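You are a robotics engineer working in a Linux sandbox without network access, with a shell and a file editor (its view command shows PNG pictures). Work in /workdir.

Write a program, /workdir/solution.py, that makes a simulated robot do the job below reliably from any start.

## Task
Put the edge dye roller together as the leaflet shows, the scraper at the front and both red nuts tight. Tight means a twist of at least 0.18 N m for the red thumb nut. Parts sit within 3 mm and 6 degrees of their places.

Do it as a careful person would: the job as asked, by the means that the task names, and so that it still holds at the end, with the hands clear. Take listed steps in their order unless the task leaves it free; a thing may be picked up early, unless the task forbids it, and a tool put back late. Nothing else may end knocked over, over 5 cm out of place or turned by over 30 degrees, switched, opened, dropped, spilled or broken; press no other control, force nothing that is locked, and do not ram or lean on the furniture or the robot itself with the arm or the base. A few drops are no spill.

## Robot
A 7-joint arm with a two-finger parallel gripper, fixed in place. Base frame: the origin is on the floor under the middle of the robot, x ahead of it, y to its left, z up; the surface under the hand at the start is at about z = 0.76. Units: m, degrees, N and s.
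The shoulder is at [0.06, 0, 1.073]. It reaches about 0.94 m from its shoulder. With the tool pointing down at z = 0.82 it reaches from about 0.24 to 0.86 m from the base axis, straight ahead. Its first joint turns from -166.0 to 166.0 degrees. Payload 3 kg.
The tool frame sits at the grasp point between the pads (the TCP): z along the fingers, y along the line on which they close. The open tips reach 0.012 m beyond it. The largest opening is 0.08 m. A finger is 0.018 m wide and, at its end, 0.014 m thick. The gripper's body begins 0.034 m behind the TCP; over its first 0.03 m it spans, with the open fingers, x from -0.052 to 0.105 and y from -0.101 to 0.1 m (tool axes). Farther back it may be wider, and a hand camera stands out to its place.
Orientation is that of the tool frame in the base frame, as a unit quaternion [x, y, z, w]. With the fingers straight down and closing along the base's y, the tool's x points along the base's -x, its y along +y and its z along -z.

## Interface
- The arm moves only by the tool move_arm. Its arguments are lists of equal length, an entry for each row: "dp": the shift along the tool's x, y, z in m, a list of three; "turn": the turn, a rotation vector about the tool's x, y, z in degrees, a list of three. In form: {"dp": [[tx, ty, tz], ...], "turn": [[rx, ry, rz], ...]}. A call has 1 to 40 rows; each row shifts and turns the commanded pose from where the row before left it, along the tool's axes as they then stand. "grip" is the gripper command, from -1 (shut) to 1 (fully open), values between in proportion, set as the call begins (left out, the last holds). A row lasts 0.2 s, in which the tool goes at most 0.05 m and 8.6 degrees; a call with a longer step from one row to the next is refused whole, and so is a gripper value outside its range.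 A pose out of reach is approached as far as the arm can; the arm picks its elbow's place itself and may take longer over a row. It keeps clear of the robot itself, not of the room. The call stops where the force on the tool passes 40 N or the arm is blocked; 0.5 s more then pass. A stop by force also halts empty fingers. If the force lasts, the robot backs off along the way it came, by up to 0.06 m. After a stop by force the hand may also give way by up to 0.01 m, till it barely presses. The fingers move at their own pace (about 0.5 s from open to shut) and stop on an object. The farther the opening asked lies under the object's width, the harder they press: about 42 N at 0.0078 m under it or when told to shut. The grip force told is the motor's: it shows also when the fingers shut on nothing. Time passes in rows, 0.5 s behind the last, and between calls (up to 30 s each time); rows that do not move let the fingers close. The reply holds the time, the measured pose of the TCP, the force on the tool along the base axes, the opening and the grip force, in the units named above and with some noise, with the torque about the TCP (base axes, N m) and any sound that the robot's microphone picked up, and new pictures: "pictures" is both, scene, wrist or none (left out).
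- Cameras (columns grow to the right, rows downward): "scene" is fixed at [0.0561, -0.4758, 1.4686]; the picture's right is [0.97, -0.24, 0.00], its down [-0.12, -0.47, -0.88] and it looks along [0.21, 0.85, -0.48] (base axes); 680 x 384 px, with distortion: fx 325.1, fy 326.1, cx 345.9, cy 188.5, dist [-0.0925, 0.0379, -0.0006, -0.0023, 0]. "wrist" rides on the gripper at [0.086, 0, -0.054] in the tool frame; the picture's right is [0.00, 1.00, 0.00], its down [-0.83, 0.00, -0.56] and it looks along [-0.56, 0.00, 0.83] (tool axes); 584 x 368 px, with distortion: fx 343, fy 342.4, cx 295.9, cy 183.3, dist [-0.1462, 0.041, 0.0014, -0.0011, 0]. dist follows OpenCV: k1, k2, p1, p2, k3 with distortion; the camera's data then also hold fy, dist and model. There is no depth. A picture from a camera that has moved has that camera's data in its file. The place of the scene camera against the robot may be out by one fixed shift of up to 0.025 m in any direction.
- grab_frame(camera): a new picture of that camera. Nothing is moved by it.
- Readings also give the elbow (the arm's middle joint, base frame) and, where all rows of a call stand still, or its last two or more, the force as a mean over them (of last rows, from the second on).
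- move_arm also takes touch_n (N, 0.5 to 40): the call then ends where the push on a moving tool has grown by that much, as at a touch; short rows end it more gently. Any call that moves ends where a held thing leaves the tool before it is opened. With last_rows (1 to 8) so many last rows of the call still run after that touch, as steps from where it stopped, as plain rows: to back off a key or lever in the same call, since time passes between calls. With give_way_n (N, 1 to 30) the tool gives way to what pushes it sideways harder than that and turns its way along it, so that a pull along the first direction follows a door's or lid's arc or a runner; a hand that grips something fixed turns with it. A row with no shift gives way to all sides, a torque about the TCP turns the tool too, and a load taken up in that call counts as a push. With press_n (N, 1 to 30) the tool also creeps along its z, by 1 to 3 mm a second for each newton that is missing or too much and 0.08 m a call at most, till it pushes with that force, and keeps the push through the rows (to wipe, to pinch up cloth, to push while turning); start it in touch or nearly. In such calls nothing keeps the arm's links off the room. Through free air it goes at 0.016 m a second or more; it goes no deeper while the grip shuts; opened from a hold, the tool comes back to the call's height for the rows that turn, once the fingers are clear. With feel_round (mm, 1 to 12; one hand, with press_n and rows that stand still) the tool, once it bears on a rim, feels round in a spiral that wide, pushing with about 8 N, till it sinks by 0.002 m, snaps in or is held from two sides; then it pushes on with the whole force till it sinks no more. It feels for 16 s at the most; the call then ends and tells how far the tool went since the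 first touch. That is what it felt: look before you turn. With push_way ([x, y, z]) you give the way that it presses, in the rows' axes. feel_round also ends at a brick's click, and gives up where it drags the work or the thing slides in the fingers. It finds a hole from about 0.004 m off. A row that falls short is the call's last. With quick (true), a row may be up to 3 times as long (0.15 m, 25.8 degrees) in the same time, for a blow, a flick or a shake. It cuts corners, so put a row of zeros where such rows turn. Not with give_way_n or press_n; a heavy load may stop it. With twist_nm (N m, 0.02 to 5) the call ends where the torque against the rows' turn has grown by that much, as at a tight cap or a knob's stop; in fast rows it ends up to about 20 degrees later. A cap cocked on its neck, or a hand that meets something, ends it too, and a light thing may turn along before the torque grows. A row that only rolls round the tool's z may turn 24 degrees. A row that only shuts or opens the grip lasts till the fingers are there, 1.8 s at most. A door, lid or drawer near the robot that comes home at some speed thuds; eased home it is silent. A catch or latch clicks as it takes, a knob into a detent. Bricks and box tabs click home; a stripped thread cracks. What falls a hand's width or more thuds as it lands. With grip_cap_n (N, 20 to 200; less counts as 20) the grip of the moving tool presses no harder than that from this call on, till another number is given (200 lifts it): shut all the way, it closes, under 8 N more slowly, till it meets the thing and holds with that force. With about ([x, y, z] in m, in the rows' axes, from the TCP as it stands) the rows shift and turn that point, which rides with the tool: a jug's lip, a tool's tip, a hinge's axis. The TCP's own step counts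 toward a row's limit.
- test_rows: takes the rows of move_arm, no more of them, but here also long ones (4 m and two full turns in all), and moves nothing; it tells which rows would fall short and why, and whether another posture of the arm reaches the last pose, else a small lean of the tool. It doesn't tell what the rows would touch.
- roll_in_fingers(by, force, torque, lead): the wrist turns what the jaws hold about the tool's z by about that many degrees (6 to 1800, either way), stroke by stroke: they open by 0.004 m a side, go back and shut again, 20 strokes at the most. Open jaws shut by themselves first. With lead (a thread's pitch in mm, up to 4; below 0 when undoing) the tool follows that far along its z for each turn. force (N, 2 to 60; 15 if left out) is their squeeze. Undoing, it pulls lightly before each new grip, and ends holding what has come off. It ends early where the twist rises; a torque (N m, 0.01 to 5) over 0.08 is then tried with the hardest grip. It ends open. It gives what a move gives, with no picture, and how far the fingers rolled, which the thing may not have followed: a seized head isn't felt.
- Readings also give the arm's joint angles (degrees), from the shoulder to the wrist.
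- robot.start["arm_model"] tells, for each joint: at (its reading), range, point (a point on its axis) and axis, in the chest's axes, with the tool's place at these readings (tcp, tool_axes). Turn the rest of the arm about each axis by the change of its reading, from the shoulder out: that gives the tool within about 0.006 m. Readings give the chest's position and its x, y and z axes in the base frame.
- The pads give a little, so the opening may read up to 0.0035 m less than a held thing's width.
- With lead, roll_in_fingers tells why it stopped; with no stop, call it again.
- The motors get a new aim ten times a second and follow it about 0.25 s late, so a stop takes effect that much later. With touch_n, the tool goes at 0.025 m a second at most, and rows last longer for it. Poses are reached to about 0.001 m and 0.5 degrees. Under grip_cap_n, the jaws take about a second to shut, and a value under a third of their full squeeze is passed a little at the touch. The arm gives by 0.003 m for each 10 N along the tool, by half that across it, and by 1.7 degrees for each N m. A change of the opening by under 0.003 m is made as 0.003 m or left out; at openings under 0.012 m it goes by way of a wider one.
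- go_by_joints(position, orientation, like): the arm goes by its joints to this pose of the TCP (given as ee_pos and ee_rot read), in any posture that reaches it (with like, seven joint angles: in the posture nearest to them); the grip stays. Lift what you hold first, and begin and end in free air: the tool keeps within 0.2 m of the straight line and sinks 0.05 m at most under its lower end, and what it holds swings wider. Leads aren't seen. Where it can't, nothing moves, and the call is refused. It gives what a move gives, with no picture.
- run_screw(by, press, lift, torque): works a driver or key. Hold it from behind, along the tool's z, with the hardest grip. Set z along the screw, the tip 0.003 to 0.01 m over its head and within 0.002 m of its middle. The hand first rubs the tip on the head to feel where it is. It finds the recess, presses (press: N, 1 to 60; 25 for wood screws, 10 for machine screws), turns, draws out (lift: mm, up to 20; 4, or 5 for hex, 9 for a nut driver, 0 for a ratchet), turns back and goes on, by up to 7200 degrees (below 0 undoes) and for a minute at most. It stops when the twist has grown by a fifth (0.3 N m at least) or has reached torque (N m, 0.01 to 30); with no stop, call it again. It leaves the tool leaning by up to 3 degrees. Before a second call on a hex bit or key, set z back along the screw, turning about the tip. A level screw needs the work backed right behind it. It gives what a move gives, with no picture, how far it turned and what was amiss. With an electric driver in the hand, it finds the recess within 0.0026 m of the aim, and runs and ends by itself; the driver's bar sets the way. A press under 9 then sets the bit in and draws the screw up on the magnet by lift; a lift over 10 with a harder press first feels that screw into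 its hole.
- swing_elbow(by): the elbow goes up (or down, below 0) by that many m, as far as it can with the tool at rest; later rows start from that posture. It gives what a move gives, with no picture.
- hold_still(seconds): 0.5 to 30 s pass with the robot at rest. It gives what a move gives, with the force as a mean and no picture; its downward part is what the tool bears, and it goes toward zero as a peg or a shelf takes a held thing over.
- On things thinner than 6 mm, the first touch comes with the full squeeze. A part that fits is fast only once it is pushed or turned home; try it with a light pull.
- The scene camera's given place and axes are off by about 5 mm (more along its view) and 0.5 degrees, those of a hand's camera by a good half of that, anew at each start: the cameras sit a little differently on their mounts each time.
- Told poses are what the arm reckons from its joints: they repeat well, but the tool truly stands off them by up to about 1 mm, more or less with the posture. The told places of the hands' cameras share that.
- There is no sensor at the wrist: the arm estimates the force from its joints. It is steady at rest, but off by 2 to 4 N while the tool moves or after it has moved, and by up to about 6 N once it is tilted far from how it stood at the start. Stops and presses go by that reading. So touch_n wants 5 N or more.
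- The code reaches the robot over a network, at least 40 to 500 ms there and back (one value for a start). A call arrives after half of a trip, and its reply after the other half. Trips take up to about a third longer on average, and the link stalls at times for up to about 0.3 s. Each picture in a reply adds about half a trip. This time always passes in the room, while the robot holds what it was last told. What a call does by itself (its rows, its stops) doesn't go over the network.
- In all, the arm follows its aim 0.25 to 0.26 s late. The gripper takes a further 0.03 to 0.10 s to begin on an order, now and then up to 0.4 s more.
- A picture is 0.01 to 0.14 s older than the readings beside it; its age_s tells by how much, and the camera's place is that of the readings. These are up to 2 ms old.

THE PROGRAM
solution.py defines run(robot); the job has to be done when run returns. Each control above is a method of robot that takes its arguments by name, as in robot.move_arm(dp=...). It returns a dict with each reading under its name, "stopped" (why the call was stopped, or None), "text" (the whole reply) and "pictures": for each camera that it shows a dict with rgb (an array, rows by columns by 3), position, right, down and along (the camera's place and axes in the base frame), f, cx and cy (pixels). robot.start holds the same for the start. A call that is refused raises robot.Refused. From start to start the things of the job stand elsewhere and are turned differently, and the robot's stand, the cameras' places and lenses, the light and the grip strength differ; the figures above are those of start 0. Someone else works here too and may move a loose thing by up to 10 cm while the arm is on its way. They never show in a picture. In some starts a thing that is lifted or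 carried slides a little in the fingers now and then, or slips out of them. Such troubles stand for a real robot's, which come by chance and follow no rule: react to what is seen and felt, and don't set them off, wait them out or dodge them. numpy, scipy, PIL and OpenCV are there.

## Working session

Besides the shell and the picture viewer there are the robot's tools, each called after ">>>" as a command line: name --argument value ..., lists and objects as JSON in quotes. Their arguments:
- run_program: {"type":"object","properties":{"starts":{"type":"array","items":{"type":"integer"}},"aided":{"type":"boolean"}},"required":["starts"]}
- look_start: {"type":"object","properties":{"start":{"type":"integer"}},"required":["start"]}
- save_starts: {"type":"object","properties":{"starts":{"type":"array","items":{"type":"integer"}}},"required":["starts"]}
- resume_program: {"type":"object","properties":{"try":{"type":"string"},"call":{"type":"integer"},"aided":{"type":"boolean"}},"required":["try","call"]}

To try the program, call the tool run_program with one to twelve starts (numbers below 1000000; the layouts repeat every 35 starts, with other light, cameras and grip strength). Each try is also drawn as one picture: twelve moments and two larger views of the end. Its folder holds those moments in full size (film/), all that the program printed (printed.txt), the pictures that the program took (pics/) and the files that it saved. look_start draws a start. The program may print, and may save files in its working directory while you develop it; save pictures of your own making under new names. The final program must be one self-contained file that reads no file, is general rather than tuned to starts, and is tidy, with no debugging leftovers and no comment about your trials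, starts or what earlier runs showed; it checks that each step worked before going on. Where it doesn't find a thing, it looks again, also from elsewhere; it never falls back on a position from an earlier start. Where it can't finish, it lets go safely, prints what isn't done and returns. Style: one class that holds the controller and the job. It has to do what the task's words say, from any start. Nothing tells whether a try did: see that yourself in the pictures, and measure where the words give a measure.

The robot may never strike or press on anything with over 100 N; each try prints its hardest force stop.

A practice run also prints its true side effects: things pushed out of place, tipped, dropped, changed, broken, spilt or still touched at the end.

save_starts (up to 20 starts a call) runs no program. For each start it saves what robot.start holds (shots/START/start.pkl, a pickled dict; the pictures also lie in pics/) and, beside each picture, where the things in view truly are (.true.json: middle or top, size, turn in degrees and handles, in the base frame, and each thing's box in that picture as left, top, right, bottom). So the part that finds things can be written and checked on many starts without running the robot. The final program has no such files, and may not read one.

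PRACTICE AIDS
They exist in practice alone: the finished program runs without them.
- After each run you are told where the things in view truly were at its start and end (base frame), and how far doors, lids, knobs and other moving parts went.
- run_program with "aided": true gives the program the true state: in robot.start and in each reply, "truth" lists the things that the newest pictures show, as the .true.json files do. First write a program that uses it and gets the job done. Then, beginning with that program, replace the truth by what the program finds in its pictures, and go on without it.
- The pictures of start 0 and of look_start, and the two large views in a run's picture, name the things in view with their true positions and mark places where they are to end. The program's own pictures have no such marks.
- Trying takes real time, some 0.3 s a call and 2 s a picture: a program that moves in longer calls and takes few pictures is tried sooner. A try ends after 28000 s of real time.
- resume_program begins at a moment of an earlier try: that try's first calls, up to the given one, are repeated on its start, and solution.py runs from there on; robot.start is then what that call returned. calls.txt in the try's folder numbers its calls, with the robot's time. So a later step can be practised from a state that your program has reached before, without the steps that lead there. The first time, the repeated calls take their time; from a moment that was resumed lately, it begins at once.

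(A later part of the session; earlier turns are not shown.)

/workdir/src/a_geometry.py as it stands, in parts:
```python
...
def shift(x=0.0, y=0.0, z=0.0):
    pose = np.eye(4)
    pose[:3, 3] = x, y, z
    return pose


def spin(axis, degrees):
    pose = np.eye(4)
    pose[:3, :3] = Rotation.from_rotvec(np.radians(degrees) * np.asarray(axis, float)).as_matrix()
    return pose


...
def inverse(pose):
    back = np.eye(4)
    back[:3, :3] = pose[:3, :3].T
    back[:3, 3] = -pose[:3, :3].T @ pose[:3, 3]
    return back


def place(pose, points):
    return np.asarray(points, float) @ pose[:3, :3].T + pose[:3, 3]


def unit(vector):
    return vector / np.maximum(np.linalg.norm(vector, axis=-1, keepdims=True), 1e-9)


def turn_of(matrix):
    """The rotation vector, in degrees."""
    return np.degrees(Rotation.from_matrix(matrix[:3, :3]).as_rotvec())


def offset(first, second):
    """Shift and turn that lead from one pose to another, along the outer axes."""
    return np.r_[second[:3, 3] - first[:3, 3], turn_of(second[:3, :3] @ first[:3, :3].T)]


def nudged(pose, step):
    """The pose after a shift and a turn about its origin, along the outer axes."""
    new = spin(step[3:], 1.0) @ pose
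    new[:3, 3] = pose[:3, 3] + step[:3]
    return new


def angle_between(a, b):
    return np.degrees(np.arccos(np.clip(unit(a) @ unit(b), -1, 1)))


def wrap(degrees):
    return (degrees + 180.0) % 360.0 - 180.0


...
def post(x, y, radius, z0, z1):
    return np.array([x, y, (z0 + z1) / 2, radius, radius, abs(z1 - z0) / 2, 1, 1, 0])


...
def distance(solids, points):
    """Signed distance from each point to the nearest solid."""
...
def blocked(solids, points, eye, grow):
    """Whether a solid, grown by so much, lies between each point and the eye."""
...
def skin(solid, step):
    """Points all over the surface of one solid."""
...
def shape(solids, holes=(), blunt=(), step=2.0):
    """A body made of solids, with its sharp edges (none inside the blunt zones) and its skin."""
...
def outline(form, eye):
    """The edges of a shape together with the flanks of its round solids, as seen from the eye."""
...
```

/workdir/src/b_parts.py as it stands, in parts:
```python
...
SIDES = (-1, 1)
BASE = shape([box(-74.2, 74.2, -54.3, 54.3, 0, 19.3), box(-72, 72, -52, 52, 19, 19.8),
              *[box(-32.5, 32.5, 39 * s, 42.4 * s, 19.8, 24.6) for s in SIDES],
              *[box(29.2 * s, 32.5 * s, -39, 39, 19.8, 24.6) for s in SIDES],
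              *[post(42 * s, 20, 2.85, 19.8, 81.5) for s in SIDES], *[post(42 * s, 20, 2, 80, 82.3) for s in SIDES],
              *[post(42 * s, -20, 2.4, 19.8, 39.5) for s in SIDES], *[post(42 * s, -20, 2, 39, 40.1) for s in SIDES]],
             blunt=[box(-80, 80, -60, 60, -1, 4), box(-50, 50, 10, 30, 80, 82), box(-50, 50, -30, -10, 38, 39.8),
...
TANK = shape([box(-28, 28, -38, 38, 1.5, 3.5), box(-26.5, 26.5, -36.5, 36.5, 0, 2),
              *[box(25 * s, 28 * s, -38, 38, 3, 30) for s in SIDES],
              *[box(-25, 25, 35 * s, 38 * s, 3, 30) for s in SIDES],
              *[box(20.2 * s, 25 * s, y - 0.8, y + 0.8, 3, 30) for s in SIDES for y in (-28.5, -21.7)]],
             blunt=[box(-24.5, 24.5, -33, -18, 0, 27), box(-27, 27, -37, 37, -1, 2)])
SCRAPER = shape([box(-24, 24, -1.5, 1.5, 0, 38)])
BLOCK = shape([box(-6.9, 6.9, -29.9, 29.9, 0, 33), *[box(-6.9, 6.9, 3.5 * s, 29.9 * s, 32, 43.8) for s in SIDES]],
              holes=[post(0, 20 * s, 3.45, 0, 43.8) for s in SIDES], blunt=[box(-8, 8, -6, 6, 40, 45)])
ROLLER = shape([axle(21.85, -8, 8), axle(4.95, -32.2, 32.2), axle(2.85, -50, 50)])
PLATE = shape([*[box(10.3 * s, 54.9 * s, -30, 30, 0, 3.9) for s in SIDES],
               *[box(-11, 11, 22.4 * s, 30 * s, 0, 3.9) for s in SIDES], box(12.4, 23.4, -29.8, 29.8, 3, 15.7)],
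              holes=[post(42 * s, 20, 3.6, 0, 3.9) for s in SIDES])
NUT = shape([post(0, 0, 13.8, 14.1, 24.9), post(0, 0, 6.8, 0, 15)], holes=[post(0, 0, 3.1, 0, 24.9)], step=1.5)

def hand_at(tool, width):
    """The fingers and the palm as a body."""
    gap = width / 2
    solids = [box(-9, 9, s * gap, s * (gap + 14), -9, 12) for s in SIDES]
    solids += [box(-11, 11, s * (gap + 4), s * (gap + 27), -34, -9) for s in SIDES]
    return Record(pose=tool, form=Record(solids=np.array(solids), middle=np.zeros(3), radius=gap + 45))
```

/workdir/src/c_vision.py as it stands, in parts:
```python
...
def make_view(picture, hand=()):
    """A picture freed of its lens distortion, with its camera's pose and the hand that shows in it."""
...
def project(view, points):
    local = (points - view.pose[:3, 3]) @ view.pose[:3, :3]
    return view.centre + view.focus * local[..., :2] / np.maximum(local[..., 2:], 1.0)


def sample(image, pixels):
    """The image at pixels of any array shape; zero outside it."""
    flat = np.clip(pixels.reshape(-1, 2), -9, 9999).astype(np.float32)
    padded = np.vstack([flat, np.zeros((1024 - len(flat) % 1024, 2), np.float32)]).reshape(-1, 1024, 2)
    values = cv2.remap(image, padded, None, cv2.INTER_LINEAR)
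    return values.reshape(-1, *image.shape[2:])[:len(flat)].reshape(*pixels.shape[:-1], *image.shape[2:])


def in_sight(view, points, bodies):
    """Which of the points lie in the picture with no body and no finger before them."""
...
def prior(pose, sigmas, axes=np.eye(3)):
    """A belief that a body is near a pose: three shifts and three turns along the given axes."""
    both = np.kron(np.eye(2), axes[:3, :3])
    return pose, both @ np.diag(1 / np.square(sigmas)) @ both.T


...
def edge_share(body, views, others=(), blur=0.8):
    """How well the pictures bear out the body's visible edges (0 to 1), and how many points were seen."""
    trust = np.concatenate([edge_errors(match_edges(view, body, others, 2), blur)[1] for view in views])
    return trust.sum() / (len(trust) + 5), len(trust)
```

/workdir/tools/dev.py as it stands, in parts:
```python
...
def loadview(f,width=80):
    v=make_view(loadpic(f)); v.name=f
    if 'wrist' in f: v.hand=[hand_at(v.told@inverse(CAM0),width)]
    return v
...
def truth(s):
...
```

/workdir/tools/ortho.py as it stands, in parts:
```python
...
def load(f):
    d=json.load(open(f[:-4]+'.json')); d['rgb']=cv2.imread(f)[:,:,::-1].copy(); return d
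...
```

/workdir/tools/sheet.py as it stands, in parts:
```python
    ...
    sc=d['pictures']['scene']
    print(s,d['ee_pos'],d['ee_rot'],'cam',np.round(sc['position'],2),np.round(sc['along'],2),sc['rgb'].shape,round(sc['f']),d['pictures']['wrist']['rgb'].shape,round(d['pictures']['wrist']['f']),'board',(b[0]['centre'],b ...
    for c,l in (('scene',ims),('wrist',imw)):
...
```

```bash
cd /workdir && python3 - <<'E'
s=open('src/b_parts.py').read()
s=s[:s.index('def hand_at')]+'''# In the base's frame: x along the board, y away from the lettered front, z up from the board's top.
BOARD = box(-310, 310, -135, 75, -9, 0)
BENCH_TOP = -9.0
HOLDERS = shape([*[box(-288, -232, -90 + 2 * s, -90 + 7 * s, 0, 12) for s in SIDES],
                 *[box(170 + 36 * i, 170 + 44 * i, -85 + 3.5 * j, -85 + 12 * j, 0, 28) for i in SIDES for j in SIDES],
                 *[box(170 + 36 * i, 170 + 44 * i, -90, -80, 0, 22) for i in SIDES]])
ROOM = Record(middle=np.zeros(3), radius=2000.0, solids=np.array([
    BOARD, box(-900, 900, -175, 900, -60, BENCH_TOP),
    box(-900, -90, 95, 900, BENCH_TOP, 50), box(-90, 900, 130, 900, BENCH_TOP, 28),
    box(340, 900, -110, 200, BENCH_TOP, 265)]))

# Colours as ranges of log red/green, log blue/green and log brightness, each less that of the board's wood.
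USUAL_WOOD = np.array([0.05, -0.19, -0.45])
WOOD = [(-0.1, 0.14), (-0.16, 0.09), (-0.7, 0.6)]
GREEN = [(-0.8, -0.24), (-0.02, 0.25), (-1.1, 0.3)]


def finger_solids(width):
    gap = width / 2
    return np.array([solid for s in SIDES for solid in (
        box(-9, 9, s * gap, s * (gap + 14), -6, 12), box(-10, 10, s * (gap + 3), s * (gap + 21), -18, -6),
        box(-11, 11, s * (gap + 3), s * (gap + 27), -34, -18))])


FINGER_SKIN = np.vstack([skin(solid, 4) for solid in finger_solids(0)[3:]])
PALM_SKIN = np.vstack([skin(box(-32, 32, -102, 102, -48, -34), 5), skin(box(-50, 32, -102, 102, -126, -48), 14),
                       skin(box(66, 106, -16, 16, -76, -34), 8), skin(post(0, 0, 60, -260, -126), 30)])


def hand_skin(width):
    finger = FINGER_SKIN + (0, width / 2, 0)
    return np.vstack([finger, finger * (1, -1, 1), PALM_SKIN])


def fingers_at(tool, width):
    return Record(pose=tool, form=Record(solids=finger_solids(width), middle=np.zeros(3), radius=width / 2 + 46))


def clearance(points, bodies, enough=20.0):
    """The least distance from the points to the bodies, counted up to what is enough."""
    least = enough
    for body in bodies:
        local = place(inverse(body.pose), points)
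        local = local[np.linalg.norm(local - body.form.middle, axis=1) < body.form.radius + enough]
        if len(local):
            least = min(least, distance(body.form.solids, local).min())
    return least


'''
open('src/b_parts.py','w').write(s)
s=open('tools/dev.py').read().replace('hand_at','fingers_at'); open('tools/dev.py','w').write(s)
E
cat > src/d_search.py <<'E'
def hues(rgb):
    red, green, blue = np.moveaxis(rgb + 4, -1, 0)
    return np.log(np.stack([red / green, blue / green, (red + green + blue) / 765], -1))


def wood_colour(view, base):
    """The colour of the board in this picture, against which all others are judged."""
    spots = place(base, [(x, y, 0) for x in range(-300, 301, 6) for y in range(-128, 70, 6)])
    colours = hues(sample(view.rgb, project(view, spots[in_sight(view, spots, [])])))
    colours = colours[likeness(colours - USUAL_WOOD, WOOD) > 0.5]
    return np.median(colours, 0) if len(colours) > 40 else USUAL_WOOD


def likeness(colours, ranges):
    low, high = np.transpose(ranges)
    inside = np.minimum(colours - low, high - colours) / (0.05, 0.05, 0.2)
    return np.clip(0.5 + inside, 0, 1).prod(-1).astype(np.float32)


def colour_map(view, ranges):
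    return likeness(hues(cv2.GaussianBlur(view.rgb, (0, 0), 0.8)) - view.wood, ranges) * view.valid


def grain_map(view):
    """The direction of the picture's edges as a doubled angle, spread over a few pixels."""
    du, dv = (cv2.Sobel(view.tone, cv2.CV_32F, *order, scale=0.25) for order in ((1, 0), (0, 1)))
    uu, vv, uv = (du * du).sum(2), (dv * dv).sum(2), (du * dv).sum(2)
    grain = np.dstack([vv - uu, -2 * uv]) / (uu + vv + 300)[..., None]
    return cv2.GaussianBlur(grain * view.valid[..., None], (0, 0), 1.8)


def thinned(points, count):
    return points[np.linspace(0, len(points) - 1, min(count, len(points))).astype(int)]


def top_features(form, rest, coloured):
    """Edges and coloured surface of a shape at rest, as seen from straight above."""
    eye = place(inverse(rest), 1e4 * Z + (1, 2, 0))
    points, ways = outline(form, eye)
    top = ~blocked(form.solids, points, eye, -0.25) & (abs(ways @ rest[2, :3]) < 0.6)
    points, ways = place(rest, points[top]), ways[top] @ rest[:3, :3].T
    under = np.linalg.norm(points[:, None, :2] - points[:, :2], axis=2) < 1.0
    top = ~(under & (points[:, 2] > points[:, 2:] + 2)).any(1)
    surface = place(rest, coloured[~blocked(form.solids, coloured, eye, -0.25)])
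    surface = surface[np.linalg.norm(surface[:, None, :2] - points[:, :2], axis=2).min(1) > 1.2]
    return thinned(points[top], 70), thinned(ways[top], 70), thinned(surface, 40)


def guesses(kind, views, spots, count):
    """The likeliest resting poses of a kind of part on the given spots, by colour and outline."""
    colours = [colour_map(view, kind.colour) for view in views]
    smooth = [cv2.blur(colour, (5, 5)) for colour in colours]
    grains = [grain_map(view) for view in views]
    found = []
    for rest, period in kind.rests:
        points, ways, surface = top_features(kind.form, rest, kind.coloured)
        middles = spots + (0, 0, surface[:, 2].mean())
        seen = np.array([in_sight(view, middles, []) for view in views])
        ring = 0.4 * np.ptp(surface[:, :2], axis=0).min() * np.array([X, Y, -X, -Y, 0 * X])
        tint = np.array([sample(s, project(v, middles[:, None] + ring)).mean(1) for v, s in zip(views, smooth)])
        tint = np.where(seen, tint, 1).min(0) * seen.any(0)
        chosen = np.flatnonzero(tint > 0.12)
        for yaw in np.arange(0, period, 7.5) if len(chosen) else ():
            turn = spin(Z, yaw)
            scores = np.ones((len(views), len(chosen)))
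            for k, view in enumerate(views):
                here = spots[chosen][seen[k, chosen], None]
                if len(here):
                    pixels = project(view, here + place(turn, points))
                    u, v = unit(project(view, here + place(turn, points + ways)) - pixels).transpose(2, 0, 1)
                    lined = (sample(grains[k], pixels) * np.dstack([u * u - v * v, 2 * u * v])).sum(2).mean(1)
                    tinted = sample(colours[k], project(view, here + place(turn, surface))).mean(1)
                    scores[k, seen[k, chosen]] = np.maximum(lined, 0) * tinted
            score = scores.prod(0) ** (1 / seen[:, chosen].sum(0))
            found += [(score[i], shift(*spots[chosen[i]]) @ turn @ rest) for i in np.argsort(-score)[:60]]
    poses = []
    for score, pose in sorted(found, key=lambda entry: -entry[0]):
        if len(poses) == count or score < 0.02:
            break
        if all(np.linalg.norm(offset(pose, other) / (9, 9, 9, 25, 25, 25)) > 1 for other in poses):
            poses.append(pose)
    return poses


def rough_base(view, bench):
    """Where a green slab lies in the middle of a long wooden board, facing the robot: (score, pose)."""
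    green, wood = colour_map(view, GREEN), colour_map(view, WOOD)
    spots = np.array(list(product(np.arange(-1000, 1000, 8.0), np.arange(-1000, 1000, 8.0), [bench + 20])))
    spots = spots[(abs(np.hypot(*spots[:, :2].T) - 650) < 350) & (sample(green, project(view, spots)) > 0.5)]
    slab = np.array([(x, y, 8) for x in (-64, -32, 0, 32, 64) for y in (-44, -15, 15, 44)])
    rim = np.array([(x * s, y, -11) for s in SIDES for x in (92, 140, 190, 240, 285) for y in (-115, -70, -20, 30, 58)])
    rim = np.vstack([rim, [(x, y, -11) for x in (-50, 0, 50) for y in (-115, -85)]])
    best = (0.0, None)
    for yaw in range(0, 360, 5):
        turn = spin(Z, yaw)
        here = spots[spots @ turn[:3, 1] > 0]
        if len(here):
            score = sample(green, project(view, here[:, None] + place(turn, slab))).mean(1) ** 2
            score *= sample(wood, project(view, here[:, None] + place(turn, rim))).mean(1)
            if score.max() > best[0]:
                best = (score.max(), shift(*here[score.argmax()] - 11 * Z) @ turn)
    return best


E
cat > tools/t2.py <<'E'
import sys,time; sys.path.insert(0,'tools')
from dev import *
for s in range(40):
    base,B=truth(s); o=[]
    for cam in ('scene','wrist'):
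        v=loadview(f'shots/{s}/pics/000_{cam}.png'); v.wood=USUAL_WOOD; t=time.time()
        sc,p=rough_base(v,760); o.append('%s %.2f %s'%(cam,sc,np.round(offset(base,p)[[0,1,5]]) if p is not None else ''))
    print(s,*o,end=' || ' if s%2==0 else '\n')
E
time python3 tools/t2.py
```

```text
0 scene 0.79 [-10.   7.  -0.] wrist 0.83 [14. -1. -0.] || 1 scene 0.61 [-4.  3. -0.] wrist 0.10 [ 236. -237.  -95.]
2 scene 0.75 [ 1.  2. -0.] wrist 0.73 [ 1. -6. -0.] || 3 scene 0.78 [ 3. -7. -0.] wrist 0.69 [ 3.  1. -0.]
4 scene 0.88 [ 4.  4. -0.] wrist 0.52 [-4.  4. -0.] || 5 scene 0.61 [ 3. -8. -0.] wrist 0.58 [ 3.  0. -0.]
6 scene 0.73 [-4.  2. -0.] wrist 0.11 [ 28. -30.  -0.] || 7 scene 0.77 [17.  7. -0.] wrist 0.21 [233. -73. -90.]
8 scene 0.79 [-13.   3.  -0.] wrist 0.09 [ 243. -189.   55.] || 9 scene 0.65 [18.  2. -0.] wrist 0.07 [354. -94.  55.]
10 scene 0.70 [-2.  8. -0.] wrist 0.74 [ 6.  0. -0.] || 11 scene 0.74 [15. -8. -0.] wrist 0.06 [ 279.  -88. -110.]
12 scene 0.82 [ 9. 21. -0.] wrist 0.74 [  1. -11.  -0.] || 13 scene 0.81 [ 12. -14.  -0.] wrist 0.63 [-4.  2. -0.]
14 scene 0.62 [-12. -30.  -0.] wrist 0.67 [4. 2. 5.] || 15 scene 0.84 [ -1. -20.  -0.] wrist 0.73 [  7. -12.  -0.]
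16 scene 0.82 [15. 16. -0.] wrist 0.04 [ 175. -792.  -90.] || 17 scene 0.81 [14. 40. -0.] wrist 0.73 [ 6. -8. -0.]
18 scene 0.73 [15. -9. -0.] wrist 0.13 [ 39. -41.  -0.] || 19 scene 0.87 [ 11. -13.  -0.] wrist 0.75 [-5.  3. -0.]
20 scene 0.87 [ 7. -1. -0.] wrist 0.59 [-1. -1. -0.] || 21 scene 0.84 [-4. 11. -0.] wrist 0.75 [ -4. -13.  -0.]
22 scene 0.66 [15. 13. -0.] wrist 0.57 [ 7. -3. -0.] || 23 scene 0.87 [ -9. -11.  -0.] wrist 0.69 [-9. -3. -0.]
24 scene 0.71 [ 15. -17.  -0.] wrist 0.48 [ -9. -17.  -0.] || 25 scene 0.75 [-8. -9. -0.] wrist 0.58 [-16.  -1.  -0.]
26 scene 0.81 [15. 15. -0.] wrist 0.71 [-1. -9. -0.] || 27 scene 0.76 [-6. 26. -0.] wrist 0.62 [2. 2. 5.]
28 scene 0.74 [ -1. -11.  -0.] wrist 0.48 [-9.  5. -0.] || 29 scene 0.68 [ 6. -8. -0.] wrist 0.70 [-2. -8. -0.]
30 scene 0.65 [-8.  7. -0.] wrist 0.71 [-8. -9. -0.] || 31 scene 0.87 [  4. -23.  -0.] wrist 0.23 [ -4. -15.  -0.]
32 scene 0.80 [ 9. -6. -0.] wrist 0.08 [ 401.  -46. -110.] || 33 scene 0.86 [15.  5. -0.] wrist 0.64 [-1. -3. -0.]
34 scene 0.81 [-17.   8.  -0.] wrist 0.73 [-9.  8. -5.] || 35 scene 0.80 [-10.   7.  -0.] wrist 0.03 [ 318. -833.  -90.]
36 scene 0.67 [ 20. -13.  -5.] wrist 0.41 [ 4.  3. -0.] || 37 scene 0.73 [-15.  -6.  -0.] wrist 0.49 [ 9.  2. -0.]
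38 scene 0.88 [11.  9. -0.] wrist 0.18 [ 3. -7. -0.] || 39 scene 0.57 [ 4. -4. -0.] wrist 0.05 [252. -68.  65.]
real	0m25.948s
user	0m25.847s
sys	0m1.455s
```

```bash
cd /workdir && python3 - <<'E'
s=open('src/b_parts.py').read()
k='''

def resting(form, turn=np.eye(4), period=360):
    """A way to lie on a flat top, and the turn about the vertical after which it looks the same."""
    middle = place(turn, form.middle)
    return shift(-middle[0], -middle[1], -place(turn, form.skin)[:, 2].min()) @ turn, period


def grasps(axis, width, pivots, rank=0.0, back=3.0):
    """Tool poses in a part's frame that close along an axis, coming from all round it."""
    start = Y if abs(axis @ Z) > 0.5 else -Z
    found = []
    for pivot, side, lean in product(pivots, SIDES, range(0, 360, 8)):
        tool = np.eye(4)
        tool[:3, :3] = np.c_[np.cross(side * axis, start), side * axis, start]
        found.append(Record(tool=shift(*pivot) @ spin(axis, lean) @ tool @ shift(0, 0, -back), width=width, rank=rank))
    return found


def kind_of(name, form, colour, rests, holds, twins, seats, lead, coloured=None):
    return Record(name=name, form=form, colour=colour, rests=rests, grasps=holds, twins=twins, seats=seats, lead=lead,
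                  coloured=form.skin if coloured is None else coloured)


SAME, HALF_TURN = [np.eye(4)], [np.eye(4), spin(Z, 180)]
BASE_KIND = kind_of("base", BASE, GREEN, [resting(BASE)], [], SAME, [], 0)
KINDS = [
    kind_of("dye tank", TANK, [(-0.22, -0.02), (0.05, 0.26), (-0.85, 0.7)],
            [resting(TANK)],
            grasps(X, 56, product([0], (0, -12, 12), (27, 23)))
            + grasps(Y, 3, [(0, 36.5 * s, 25) for s in SIDES], 8)
            + grasps(X, 3, [(26.5 * s, 0, 25) for s in SIDES], 8),
            SAME, [shift(0, 0, 20)], 5),
    kind_of("scraper", SCRAPER, [(0.25, 1.1), (-1.3, -0.22), (-2.0, 0.4)],
            [resting(SCRAPER, period=180)],
            grasps(Y, 3, [(0, 0, 37.5)]) + grasps(Y, 3, [(13 * s, 0, 37.5) for s in SIDES], 3)
            + grasps(X, 48, [(0, 0, 37.5)], 10),
            HALF_TURN, [shift(0, -25.1, 23)], 27),
    kind_of("bearing block", BLOCK, [(-0.45, 0.05), (-0.06, 0.42), (-3.5, -0.6)],
            [resting(BLOCK, period=180), resting(BLOCK, spin(Y, 90))],
            grasps(X, 14, product([0], (-18, -13, 13, 18), (41, 43))) + grasps(Y, 60, [(0, 0, 38)], 4),
            HALF_TURN, [shift(42 * s, 0, 20) for s in SIDES], 62),
    kind_of("roller", ROLLER, [(-0.02, 0.34), (-1.8, -0.25), (-1.4, 0.6)],
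            [resting(ROLLER, period=180), resting(ROLLER, spin(Y, 22))],
            grasps(X, 16, [(0, 0, 0)], back=19.5),
            [half @ spin(X, a) for half in HALF_TURN for a in range(0, 360, 8)], [shift(0, 0, 56)], 11,
            ROLLER.skin[abs(ROLLER.skin[:, 0]) < 8.1]),
    kind_of("fence plate", PLATE, [(-0.25, -0.02), (0.09, 0.33), (-0.3, 1.0)],
            [resting(PLATE)],
            grasps(X, 11, product([17.9], (0, -14, 14), (14.7, 16, 17.5))) + grasps(Y, 60, [(17.9, 0, 12)], 6),
            SAME, [shift(0, 0, 64)], 18),
    kind_of("thumb nut", NUT, [(0.33, 1.6), (-0.2, 0.45), (-2.2, 0.5)],
            [resting(NUT, period=1)],
            [g for a in range(0, 180, 15) for g in grasps(spin(Z, a)[:3, 0], 27.6, [(0, 0, 20.5)])],
            [spin(Z, a) for a in range(0, 360, 15)], [shift(42 * s, 20, 68) for s in SIDES], 14)]


def finger_solids'''
s=s.replace('\n\ndef finger_solids',k,1)
open('src/b_parts.py','w').write(s)
E
cat > src/e_robot.py <<'E'
# ---------------------------------------------------------------- the controller and the job

class DyeRollerJob:
    """Finds the kit on its board and puts it together in the leaflet's order."""

    def __init__(self, robot):
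        self.robot = robot
        self.read(robot.start)
        model = robot.start["arm_model"]
        joints = 1000 * (np.array(model["point"]) + robot.start.get("chest position", CHEST))
        tip = 1000 * (np.array(model["tcp"]) + robot.start.get("chest position", CHEST))
        self.shoulder = joints[1]
        self.upper_arm, self.forearm = (np.linalg.norm(joints[3] - joints[k]) for k in (1, 5))
        self.forearm_dip = angle_between(joints[5] - joints[3], np.array(model["axis"][4]))
        self.hand_length = (tip - joints[5]) @ model["axis"][6]
        self.wrist_offset = np.linalg.norm(np.cross(tip - joints[5], model["axis"][6]))
        self.roll_range = model["range"][6]
        self.camera_on_tool = inverse(self.tool) @ make_view(robot.start["pictures"]["wrist"]).told
        self.camera_samples = 1
        self.mount = np.eye(4)
        self.base = None
        self.fixtures = []
        self.parts = []
        self.held = None

    # ------------------------------------------------------------ moving

    def read(self, reply):
        self.reply = reply
        self.tool = shift(*1000 * np.array(reply["ee_pos"]))
        self.tool[:3, :3] = Rotation.from_quat(reply["ee_rot"]).as_matrix()
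        self.width = 1000 * reply["gripper_width"]
        self.force = np.array(reply["wrist_force"])
        return reply["stopped"]

    def posture(self, tool):
        """Spare reach in mm, the last joint's angle, and how far the wrist's joints are from their limits."""
        down = tool[:3, 2]
        link = flange = tool[:3, 3] - self.hand_length * down - self.shoulder
        for _ in range(4):
            out = unit(link - (link @ down) * down)
            wrist = flange - self.wrist_offset * out
            span = np.linalg.norm(wrist)
            bend = np.arccos(min(1, (self.forearm ** 2 + span ** 2 - self.upper_arm ** 2) / (2 * self.forearm * span)))
            dip, side = bend + np.radians(self.forearm_dip), unit(np.array([-wrist[1], wrist[0], 0]))
            link = (np.cos(dip) * wrist + np.sin(dip) * (side[[1, 2, 0]] * wrist[[2, 0, 1]]
                                                         - side[[2, 0, 1]] * wrist[[1, 2, 0]])) / span
        low, high = self.roll_range
        middle = (low + high) / 2
        roll = middle + wrap(np.degrees(np.arctan2(out @ tool[:3, 1], -out @ tool[:3, 0])) - middle)
        pitch, swivel = angle_between(link, down), angle_between(np.cross(out, down), side)
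        free = min(roll - low, high - roll, pitch - 10, 170 - pitch, 135 - swivel, (span - 300) / 3)
        return self.upper_arm + self.forearm - span, roll, free

    def reaches(self, tool, spare=2.5, free=10):
        posture = self.posture(tool)
        return posture[0] >= spare and posture[2] >= free

    def glide(self, start, end, step=45.0):
        """Poses along a straight line, rolling the way round that the last joint allows."""
        hinge = np.cross(start[:3, 2], end[:3, 2])
        swing = unit(hinge) * angle_between(start[:3, 2], end[:3, 2])
        twist = turn_of(inverse(spin(swing, 1) @ start) @ end)[2]
        bearings = [np.degrees(np.arctan2(*(pose[:3, 3] - self.shoulder)[1::-1])) for pose in (start, end)]
        expected = self.posture(end)[1] - self.posture(start)[1] - wrap(bearings[1] - bearings[0])
        twist += 360 * round((expected - twist) / 360)
        way = end[:3, 3] - start[:3, 3]
        count = int(np.ceil(max(np.linalg.norm(way) / step, np.hypot(np.linalg.norm(swing), twist) / 8.2, 1)))
        return [nudged(start, t * np.r_[way, swing]) @ spin(Z, t * twist) for t in np.arange(1, count + 1) / count]

    def follow(self, poses, **options):
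        """Run the tool through the poses; tell why it stopped, if it did."""
        before = self.tool
        for first in range(0, len(poses), 40):
            steps = []
            for pose in poses[first:first + 40]:
                steps.append(inverse(before) @ pose)
                before = pose
            stopped = self.read(self.robot.move_arm(dp=[(s[:3, 3] / 1000).tolist() for s in steps],
                                                    turn=[turn_of(s).tolist() for s in steps], **options))
            if stopped:
                log("   stopped:", stopped, self.force)
                return stopped
        return None

    def go(self, target, step=45.0, **options):
        return self.follow(self.glide(self.tool, target, step), **options)

    def settle(self, target, within=0.3, tries=5):
        """Work the tool through its joints' dead band onto the target."""
        for _ in range(tries):
            error = offset(self.tool, target)
            if np.linalg.norm(error[:3]) < within and np.linalg.norm(error[3:]) < 1.2 * within:
                break
            self.follow([nudged(self.tool, 0.7 * error), nudged(self.tool, 0.7 * error)])

    def set_fingers(self, width):
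        for _ in range(2):
            self.follow([self.tool], grip=float(np.clip(width / 40 - 1, -1, 1)))
            if width <= 0 or abs(self.width - width) < 3.5:
                break

    def obstacles(self, *but):
        return [body for body in self.fixtures + self.parts if all(body is not other for other in but)]

    def room_along(self, poses, width, *but):
        """The least clearance of the hand, and of what it holds, over the poses."""
        points = hand_skin(width)
        if self.held:
            points = np.vstack([points, place(self.held.in_hand, self.held.form.skin)])
        bodies = self.obstacles(self.held, *but)
        return min(clearance(place(pose, points), bodies) for pose in poses)

    def route(self, target):
        """A clear way to the target: straight, over the top, or by way of the board's front."""
        if self.base is None:
            return self.glide(self.tool, target)
        height = self.base.pose[2, 3] + TRAVEL_HEIGHT
        up, over = (nudged(pose, np.r_[0, 0, max(0, height - pose[2, 3]), 0, 0, 0]) for pose in (self.tool, target))
        porch = place(self.base.pose, (0, -110, TRAVEL_HEIGHT + 20))
        turning = [nudged(pose, np.r_[porch - pose[:3, 3], 0, 0, 0]) for pose in (up, over)]
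        needed = min(12, self.room_along([self.tool, target], self.width) - 1.5)
        for stops in ([up, over, target], [up, *turning, over, target]):
            poses = [self.tool]
            for stop in stops:
                if np.linalg.norm(offset(poses[-1], stop)) > 0.05 or stop is target:
                    poses += self.glide(poses[-1], stop, 30.0 if self.held else 45.0)
            if all(self.reaches(pose, 0.5, 2) for pose in poses[1:]) and self.room_along(poses, self.width) >= needed:
                return poses[1:]
        return None

    def travel(self, target, poses=None):
        poses = poses or self.route(target)
        if poses is None:
            raise RuntimeError("no clear way for the hand")
        stopped = self.follow(poses)
        if stopped or np.linalg.norm(offset(self.tool, target)) > 8:
            raise RuntimeError(f"the hand did not get there ({stopped})")

    # ------------------------------------------------------------ looking

    def snap(self):
        """A picture from the hand's camera, taken at rest."""
        self.follow([self.tool], pictures="wrist")
        view = make_view(self.reply["pictures"]["wrist"])
        self.camera_samples += 1
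        self.camera_on_tool = nudged(self.camera_on_tool,
                                     offset(self.camera_on_tool, inverse(self.tool) @ view.told) / self.camera_samples)
        view.pose = view.told @ self.mount
        view.tool = view.told @ inverse(self.camera_on_tool)
        view.hand = [fingers_at(view.tool, self.width)]
        view.wood = USUAL_WOOD if self.base is None else wood_colour(view, self.base.pose)
        return view

    def look_at(self, target, span, toward=-Z, along=None):
        """A picture of the target from about that far and that direction, its long side along a given line."""
        outward = unit((target - self.shoulder) * (1, 1, 0))
        roll_now = self.posture(self.tool)[1]
        options = []
        for lean, roll in product((0, 10, 20, 30, 45), range(0, 360, 15)):
            axis = unit(unit(toward) + np.tan(np.radians(lean)) * outward)
            camera = shift(*target - span * axis)
            right = unit(np.cross(axis, outward))
            camera[:3, :3] = np.c_[right, np.cross(axis, right), axis]
            camera = camera @ spin(Z, roll)
            tool = camera @ inverse(self.camera_on_tool)
            spare, roll_then, free = self.posture(tool)
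            if spare > 10 and free > 18:
                askew = 0 if along is None else 90 - abs(90 - angle_between(camera[:3, 0], along))
                sideways = abs(tool[2, 1]) * 15
                options.append((lean + 0.6 * angle_between(tool[:3, 2], -Z) + 0.5 * askew + sideways
                                + 0.03 * abs(roll_then - roll_now), tool))
        for _, tool in sorted(options, key=lambda option: option[0])[:30]:
            poses = self.room_along([tool], self.width) >= 15 and self.route(tool)
            if poses:
                self.travel(tool, poses)
                return self.snap()
        raise RuntimeError("no place to look from")

    def on_base(self, x, y, z):
        return place(self.base.pose, (x, y, z))

    def find_base(self):
        """Find the base in the first pictures, or else by looking round, and measure it."""
        views = [make_view(picture) for picture in self.robot.start["pictures"].values()]
        for heading in (30, -10, 70, -50, 110, -90, None):
            for view in views:
                view.wood = USUAL_WOOD
            score, rough = max((rough_base(view, BENCH_HEIGHT) for view in views), key=lambda found: found[0])
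            if score > 0.3 and self.measure_base(rough):
                return
            if heading is not None:
                self.go(shift(0, 0, max(0, 1120 - self.tool[2, 3])) @ self.tool)
                self.travel(spin(Z, heading) @ shift(500, 0, 1120) @ spin(Y, 174))
                views = [self.snap(), make_view(self.robot.grab_frame(camera="scene")["pictures"]["scene"])]
        raise RuntimeError("the base was not found")

    def measure_base(self, rough):
        """Fit the base, and with it the camera's true place on the hand, in pictures from several sides."""
        view = self.look_at(rough[:3, 3], 420, -Z + 0.3 * rough[:3, 1], rough[:3, 0])
        score, rough = rough_base(view, BENCH_HEIGHT)
        if score < 0.3:
            return False
        view.wood = wood_colour(view, rough)
        spots = place(rough, list(product(range(-27, 28, 3), range(-27, 28, 3), [0])))
        found = [Record(form=BASE, pose=pose) for pose in guesses(BASE_KIND, [view], spots, 6)
                 if pose[:3, 1] @ rough[:3, 1] > 0.8]
        for body in found:
            fit([(body, prior(body.pose, (6, 6, 4, 0.2, 0.2, 4)))], [view])
        if not found:
            return False
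        self.base = max(found, key=lambda body: edge_share(body, [view])[0])
        self.fixtures = [self.base] + [Record(form=form, pose=self.base.pose) for form in (HOLDERS, ROOM)]
        views, axes = [view], self.base.pose[:3, :3]
        for toward in ((0, 0.8, -1), (0.6, 0.2, -1), (0, 0, -1), (-0.6, 0.2, -1)):
            views.append(self.look_at(self.on_base(0, 0, 30), 230, axes @ toward))
        for reaches in ((12, 8, 5), (4, 3, 2, 2)):
            level = shift(*self.base.pose[:3, 3]) @ spin(Z, turn_of(self.base.pose)[2])
            self.mount = fit([(self.base, prior(level, (6, 6, 4, 0.02, 0.02, 3)))], views, (), reaches, self.mount)
        for body in self.fixtures:
            body.pose = self.base.pose
        share = edge_share(self.base, views[1:])[0]
        log("base", self.base.pose[:3, 3], turn_of(self.base.pose), "mount", offset(np.eye(4), self.mount), share)
        if share < 0.4:
            self.base, self.fixtures, self.mount = None, [], np.eye(4)
        return self.base is not None

    def survey_views(self):
        axes = self.base.pose[:3, :3]
        return [self.look_at(self.on_base(x, -40, 0), 310, axes @ (lean, 0.15, -1), axes[:, 0])
                for x, lean in ((-270, 0.1), (-150, -0.2), (40, 0), (210, 0))]

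E
cat > src/z_run.py <<'E'

    def run(self):
        self.find_base()
        self.survey_views()
        import pickle
        pickle.dump(dict(base=self.base.pose, mount=self.mount, cam=self.camera_on_tool), open("cal.pkl", "wb"))


def log(*a):
    np.set_printoptions(suppress=True, precision=2, linewidth=200)
    print(*a)


def run(robot):
    DyeRollerJob(robot).run()
E
python3 - <<'E'
s=open('/workdir/src/b_parts.py').read()
s=s.replace("BENCH_TOP = -9.0\n","BENCH_TOP = -9.0\nTRAVEL_HEIGHT = 160.0\nBENCH_HEIGHT = 760.0\nCHEST = np.array([0, 0, 1.073])\n")
open('/workdir/src/b_parts.py','w').write(s)
E
echo 'cat /workdir/src/*.py > /workdir/solution.py' > build.sh; sh build.sh; cat > tools/t3.py <<'E'
import sys,time; sys.path.insert(0,'tools')
t=time.time()
from dev import *
print(time.time()-t)
for s in (0,1,5,19):
    d=pickle.load(open(f'shots/{s}/start.pkl','rb')); j=DyeRollerJob(Record(start=d)); t=time.time()
    print(j.posture(j.tool),d['arm_model']['at'],time.time()-t)
print(j.shoulder,j.upper_arm,j.forearm,j.forearm_dip,j.hand_length,j.wrist_offset,len(hand_skin(20)))
E
python3 tools/t3.py
```

```text
0.6392776966094971
(np.float64(287.99690261247645), np.float64(55.35670750146943), np.float64(43.82627376398102)) [54.99, -11.36, 0.35, 133.71, 0.08, 57.65, 55.29] 0.0003249645233154297
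(np.float64(360.08280189898176), np.float64(-16.945746078620687), np.float64(19.72510534371084)) [-10.15, -22.48, -6.68, 147.68, -3.13, 54.74, -14.52] 0.00031638145446777344
(np.float64(345.80668696099815), np.float64(-25.22167777468016), np.float64(24.51431743253219)) [-13.86, -26.12, -10.59, 144.92, -5.31, 60.89, -20.8] 0.0002562999725341797
(np.float64(305.21737495998394), np.float64(73.12779043295626), np.float64(38.05289783227346)) [68.4, -18.71, 4.5, 137.15, 1.64, 61.52, 71.84] 0.00025081634521484375
[  60.1    0.1 1072.9] 326.6082362709186 392.7678321858857 12.126850790258473 207.0 87.94458482476334 2918
```

```bash
cd /workdir; ls; cat build.sh; wc -l src/*.py tools/*.py
```

```text
build.sh
pics
runs
shots
solution.py
src
start0
tools
view
cat /workdir/src/*.py > /workdir/solution.py
  182 src/a_geometry.py
  133 src/b_parts.py
  138 src/c_vision.py
  104 src/d_search.py
  232 src/e_robot.py
   15 src/z_run.py
   25 tools/bundle.py
   31 tools/col.py
   34 tools/dev.py
   76 tools/dims.py
   17 tools/lay.py
   11 tools/mont.py
   24 tools/ortho.py
   17 tools/sheet.py
   11 tools/t1.py
    8 tools/t2.py
    8 tools/t3.py
 1066 total
```

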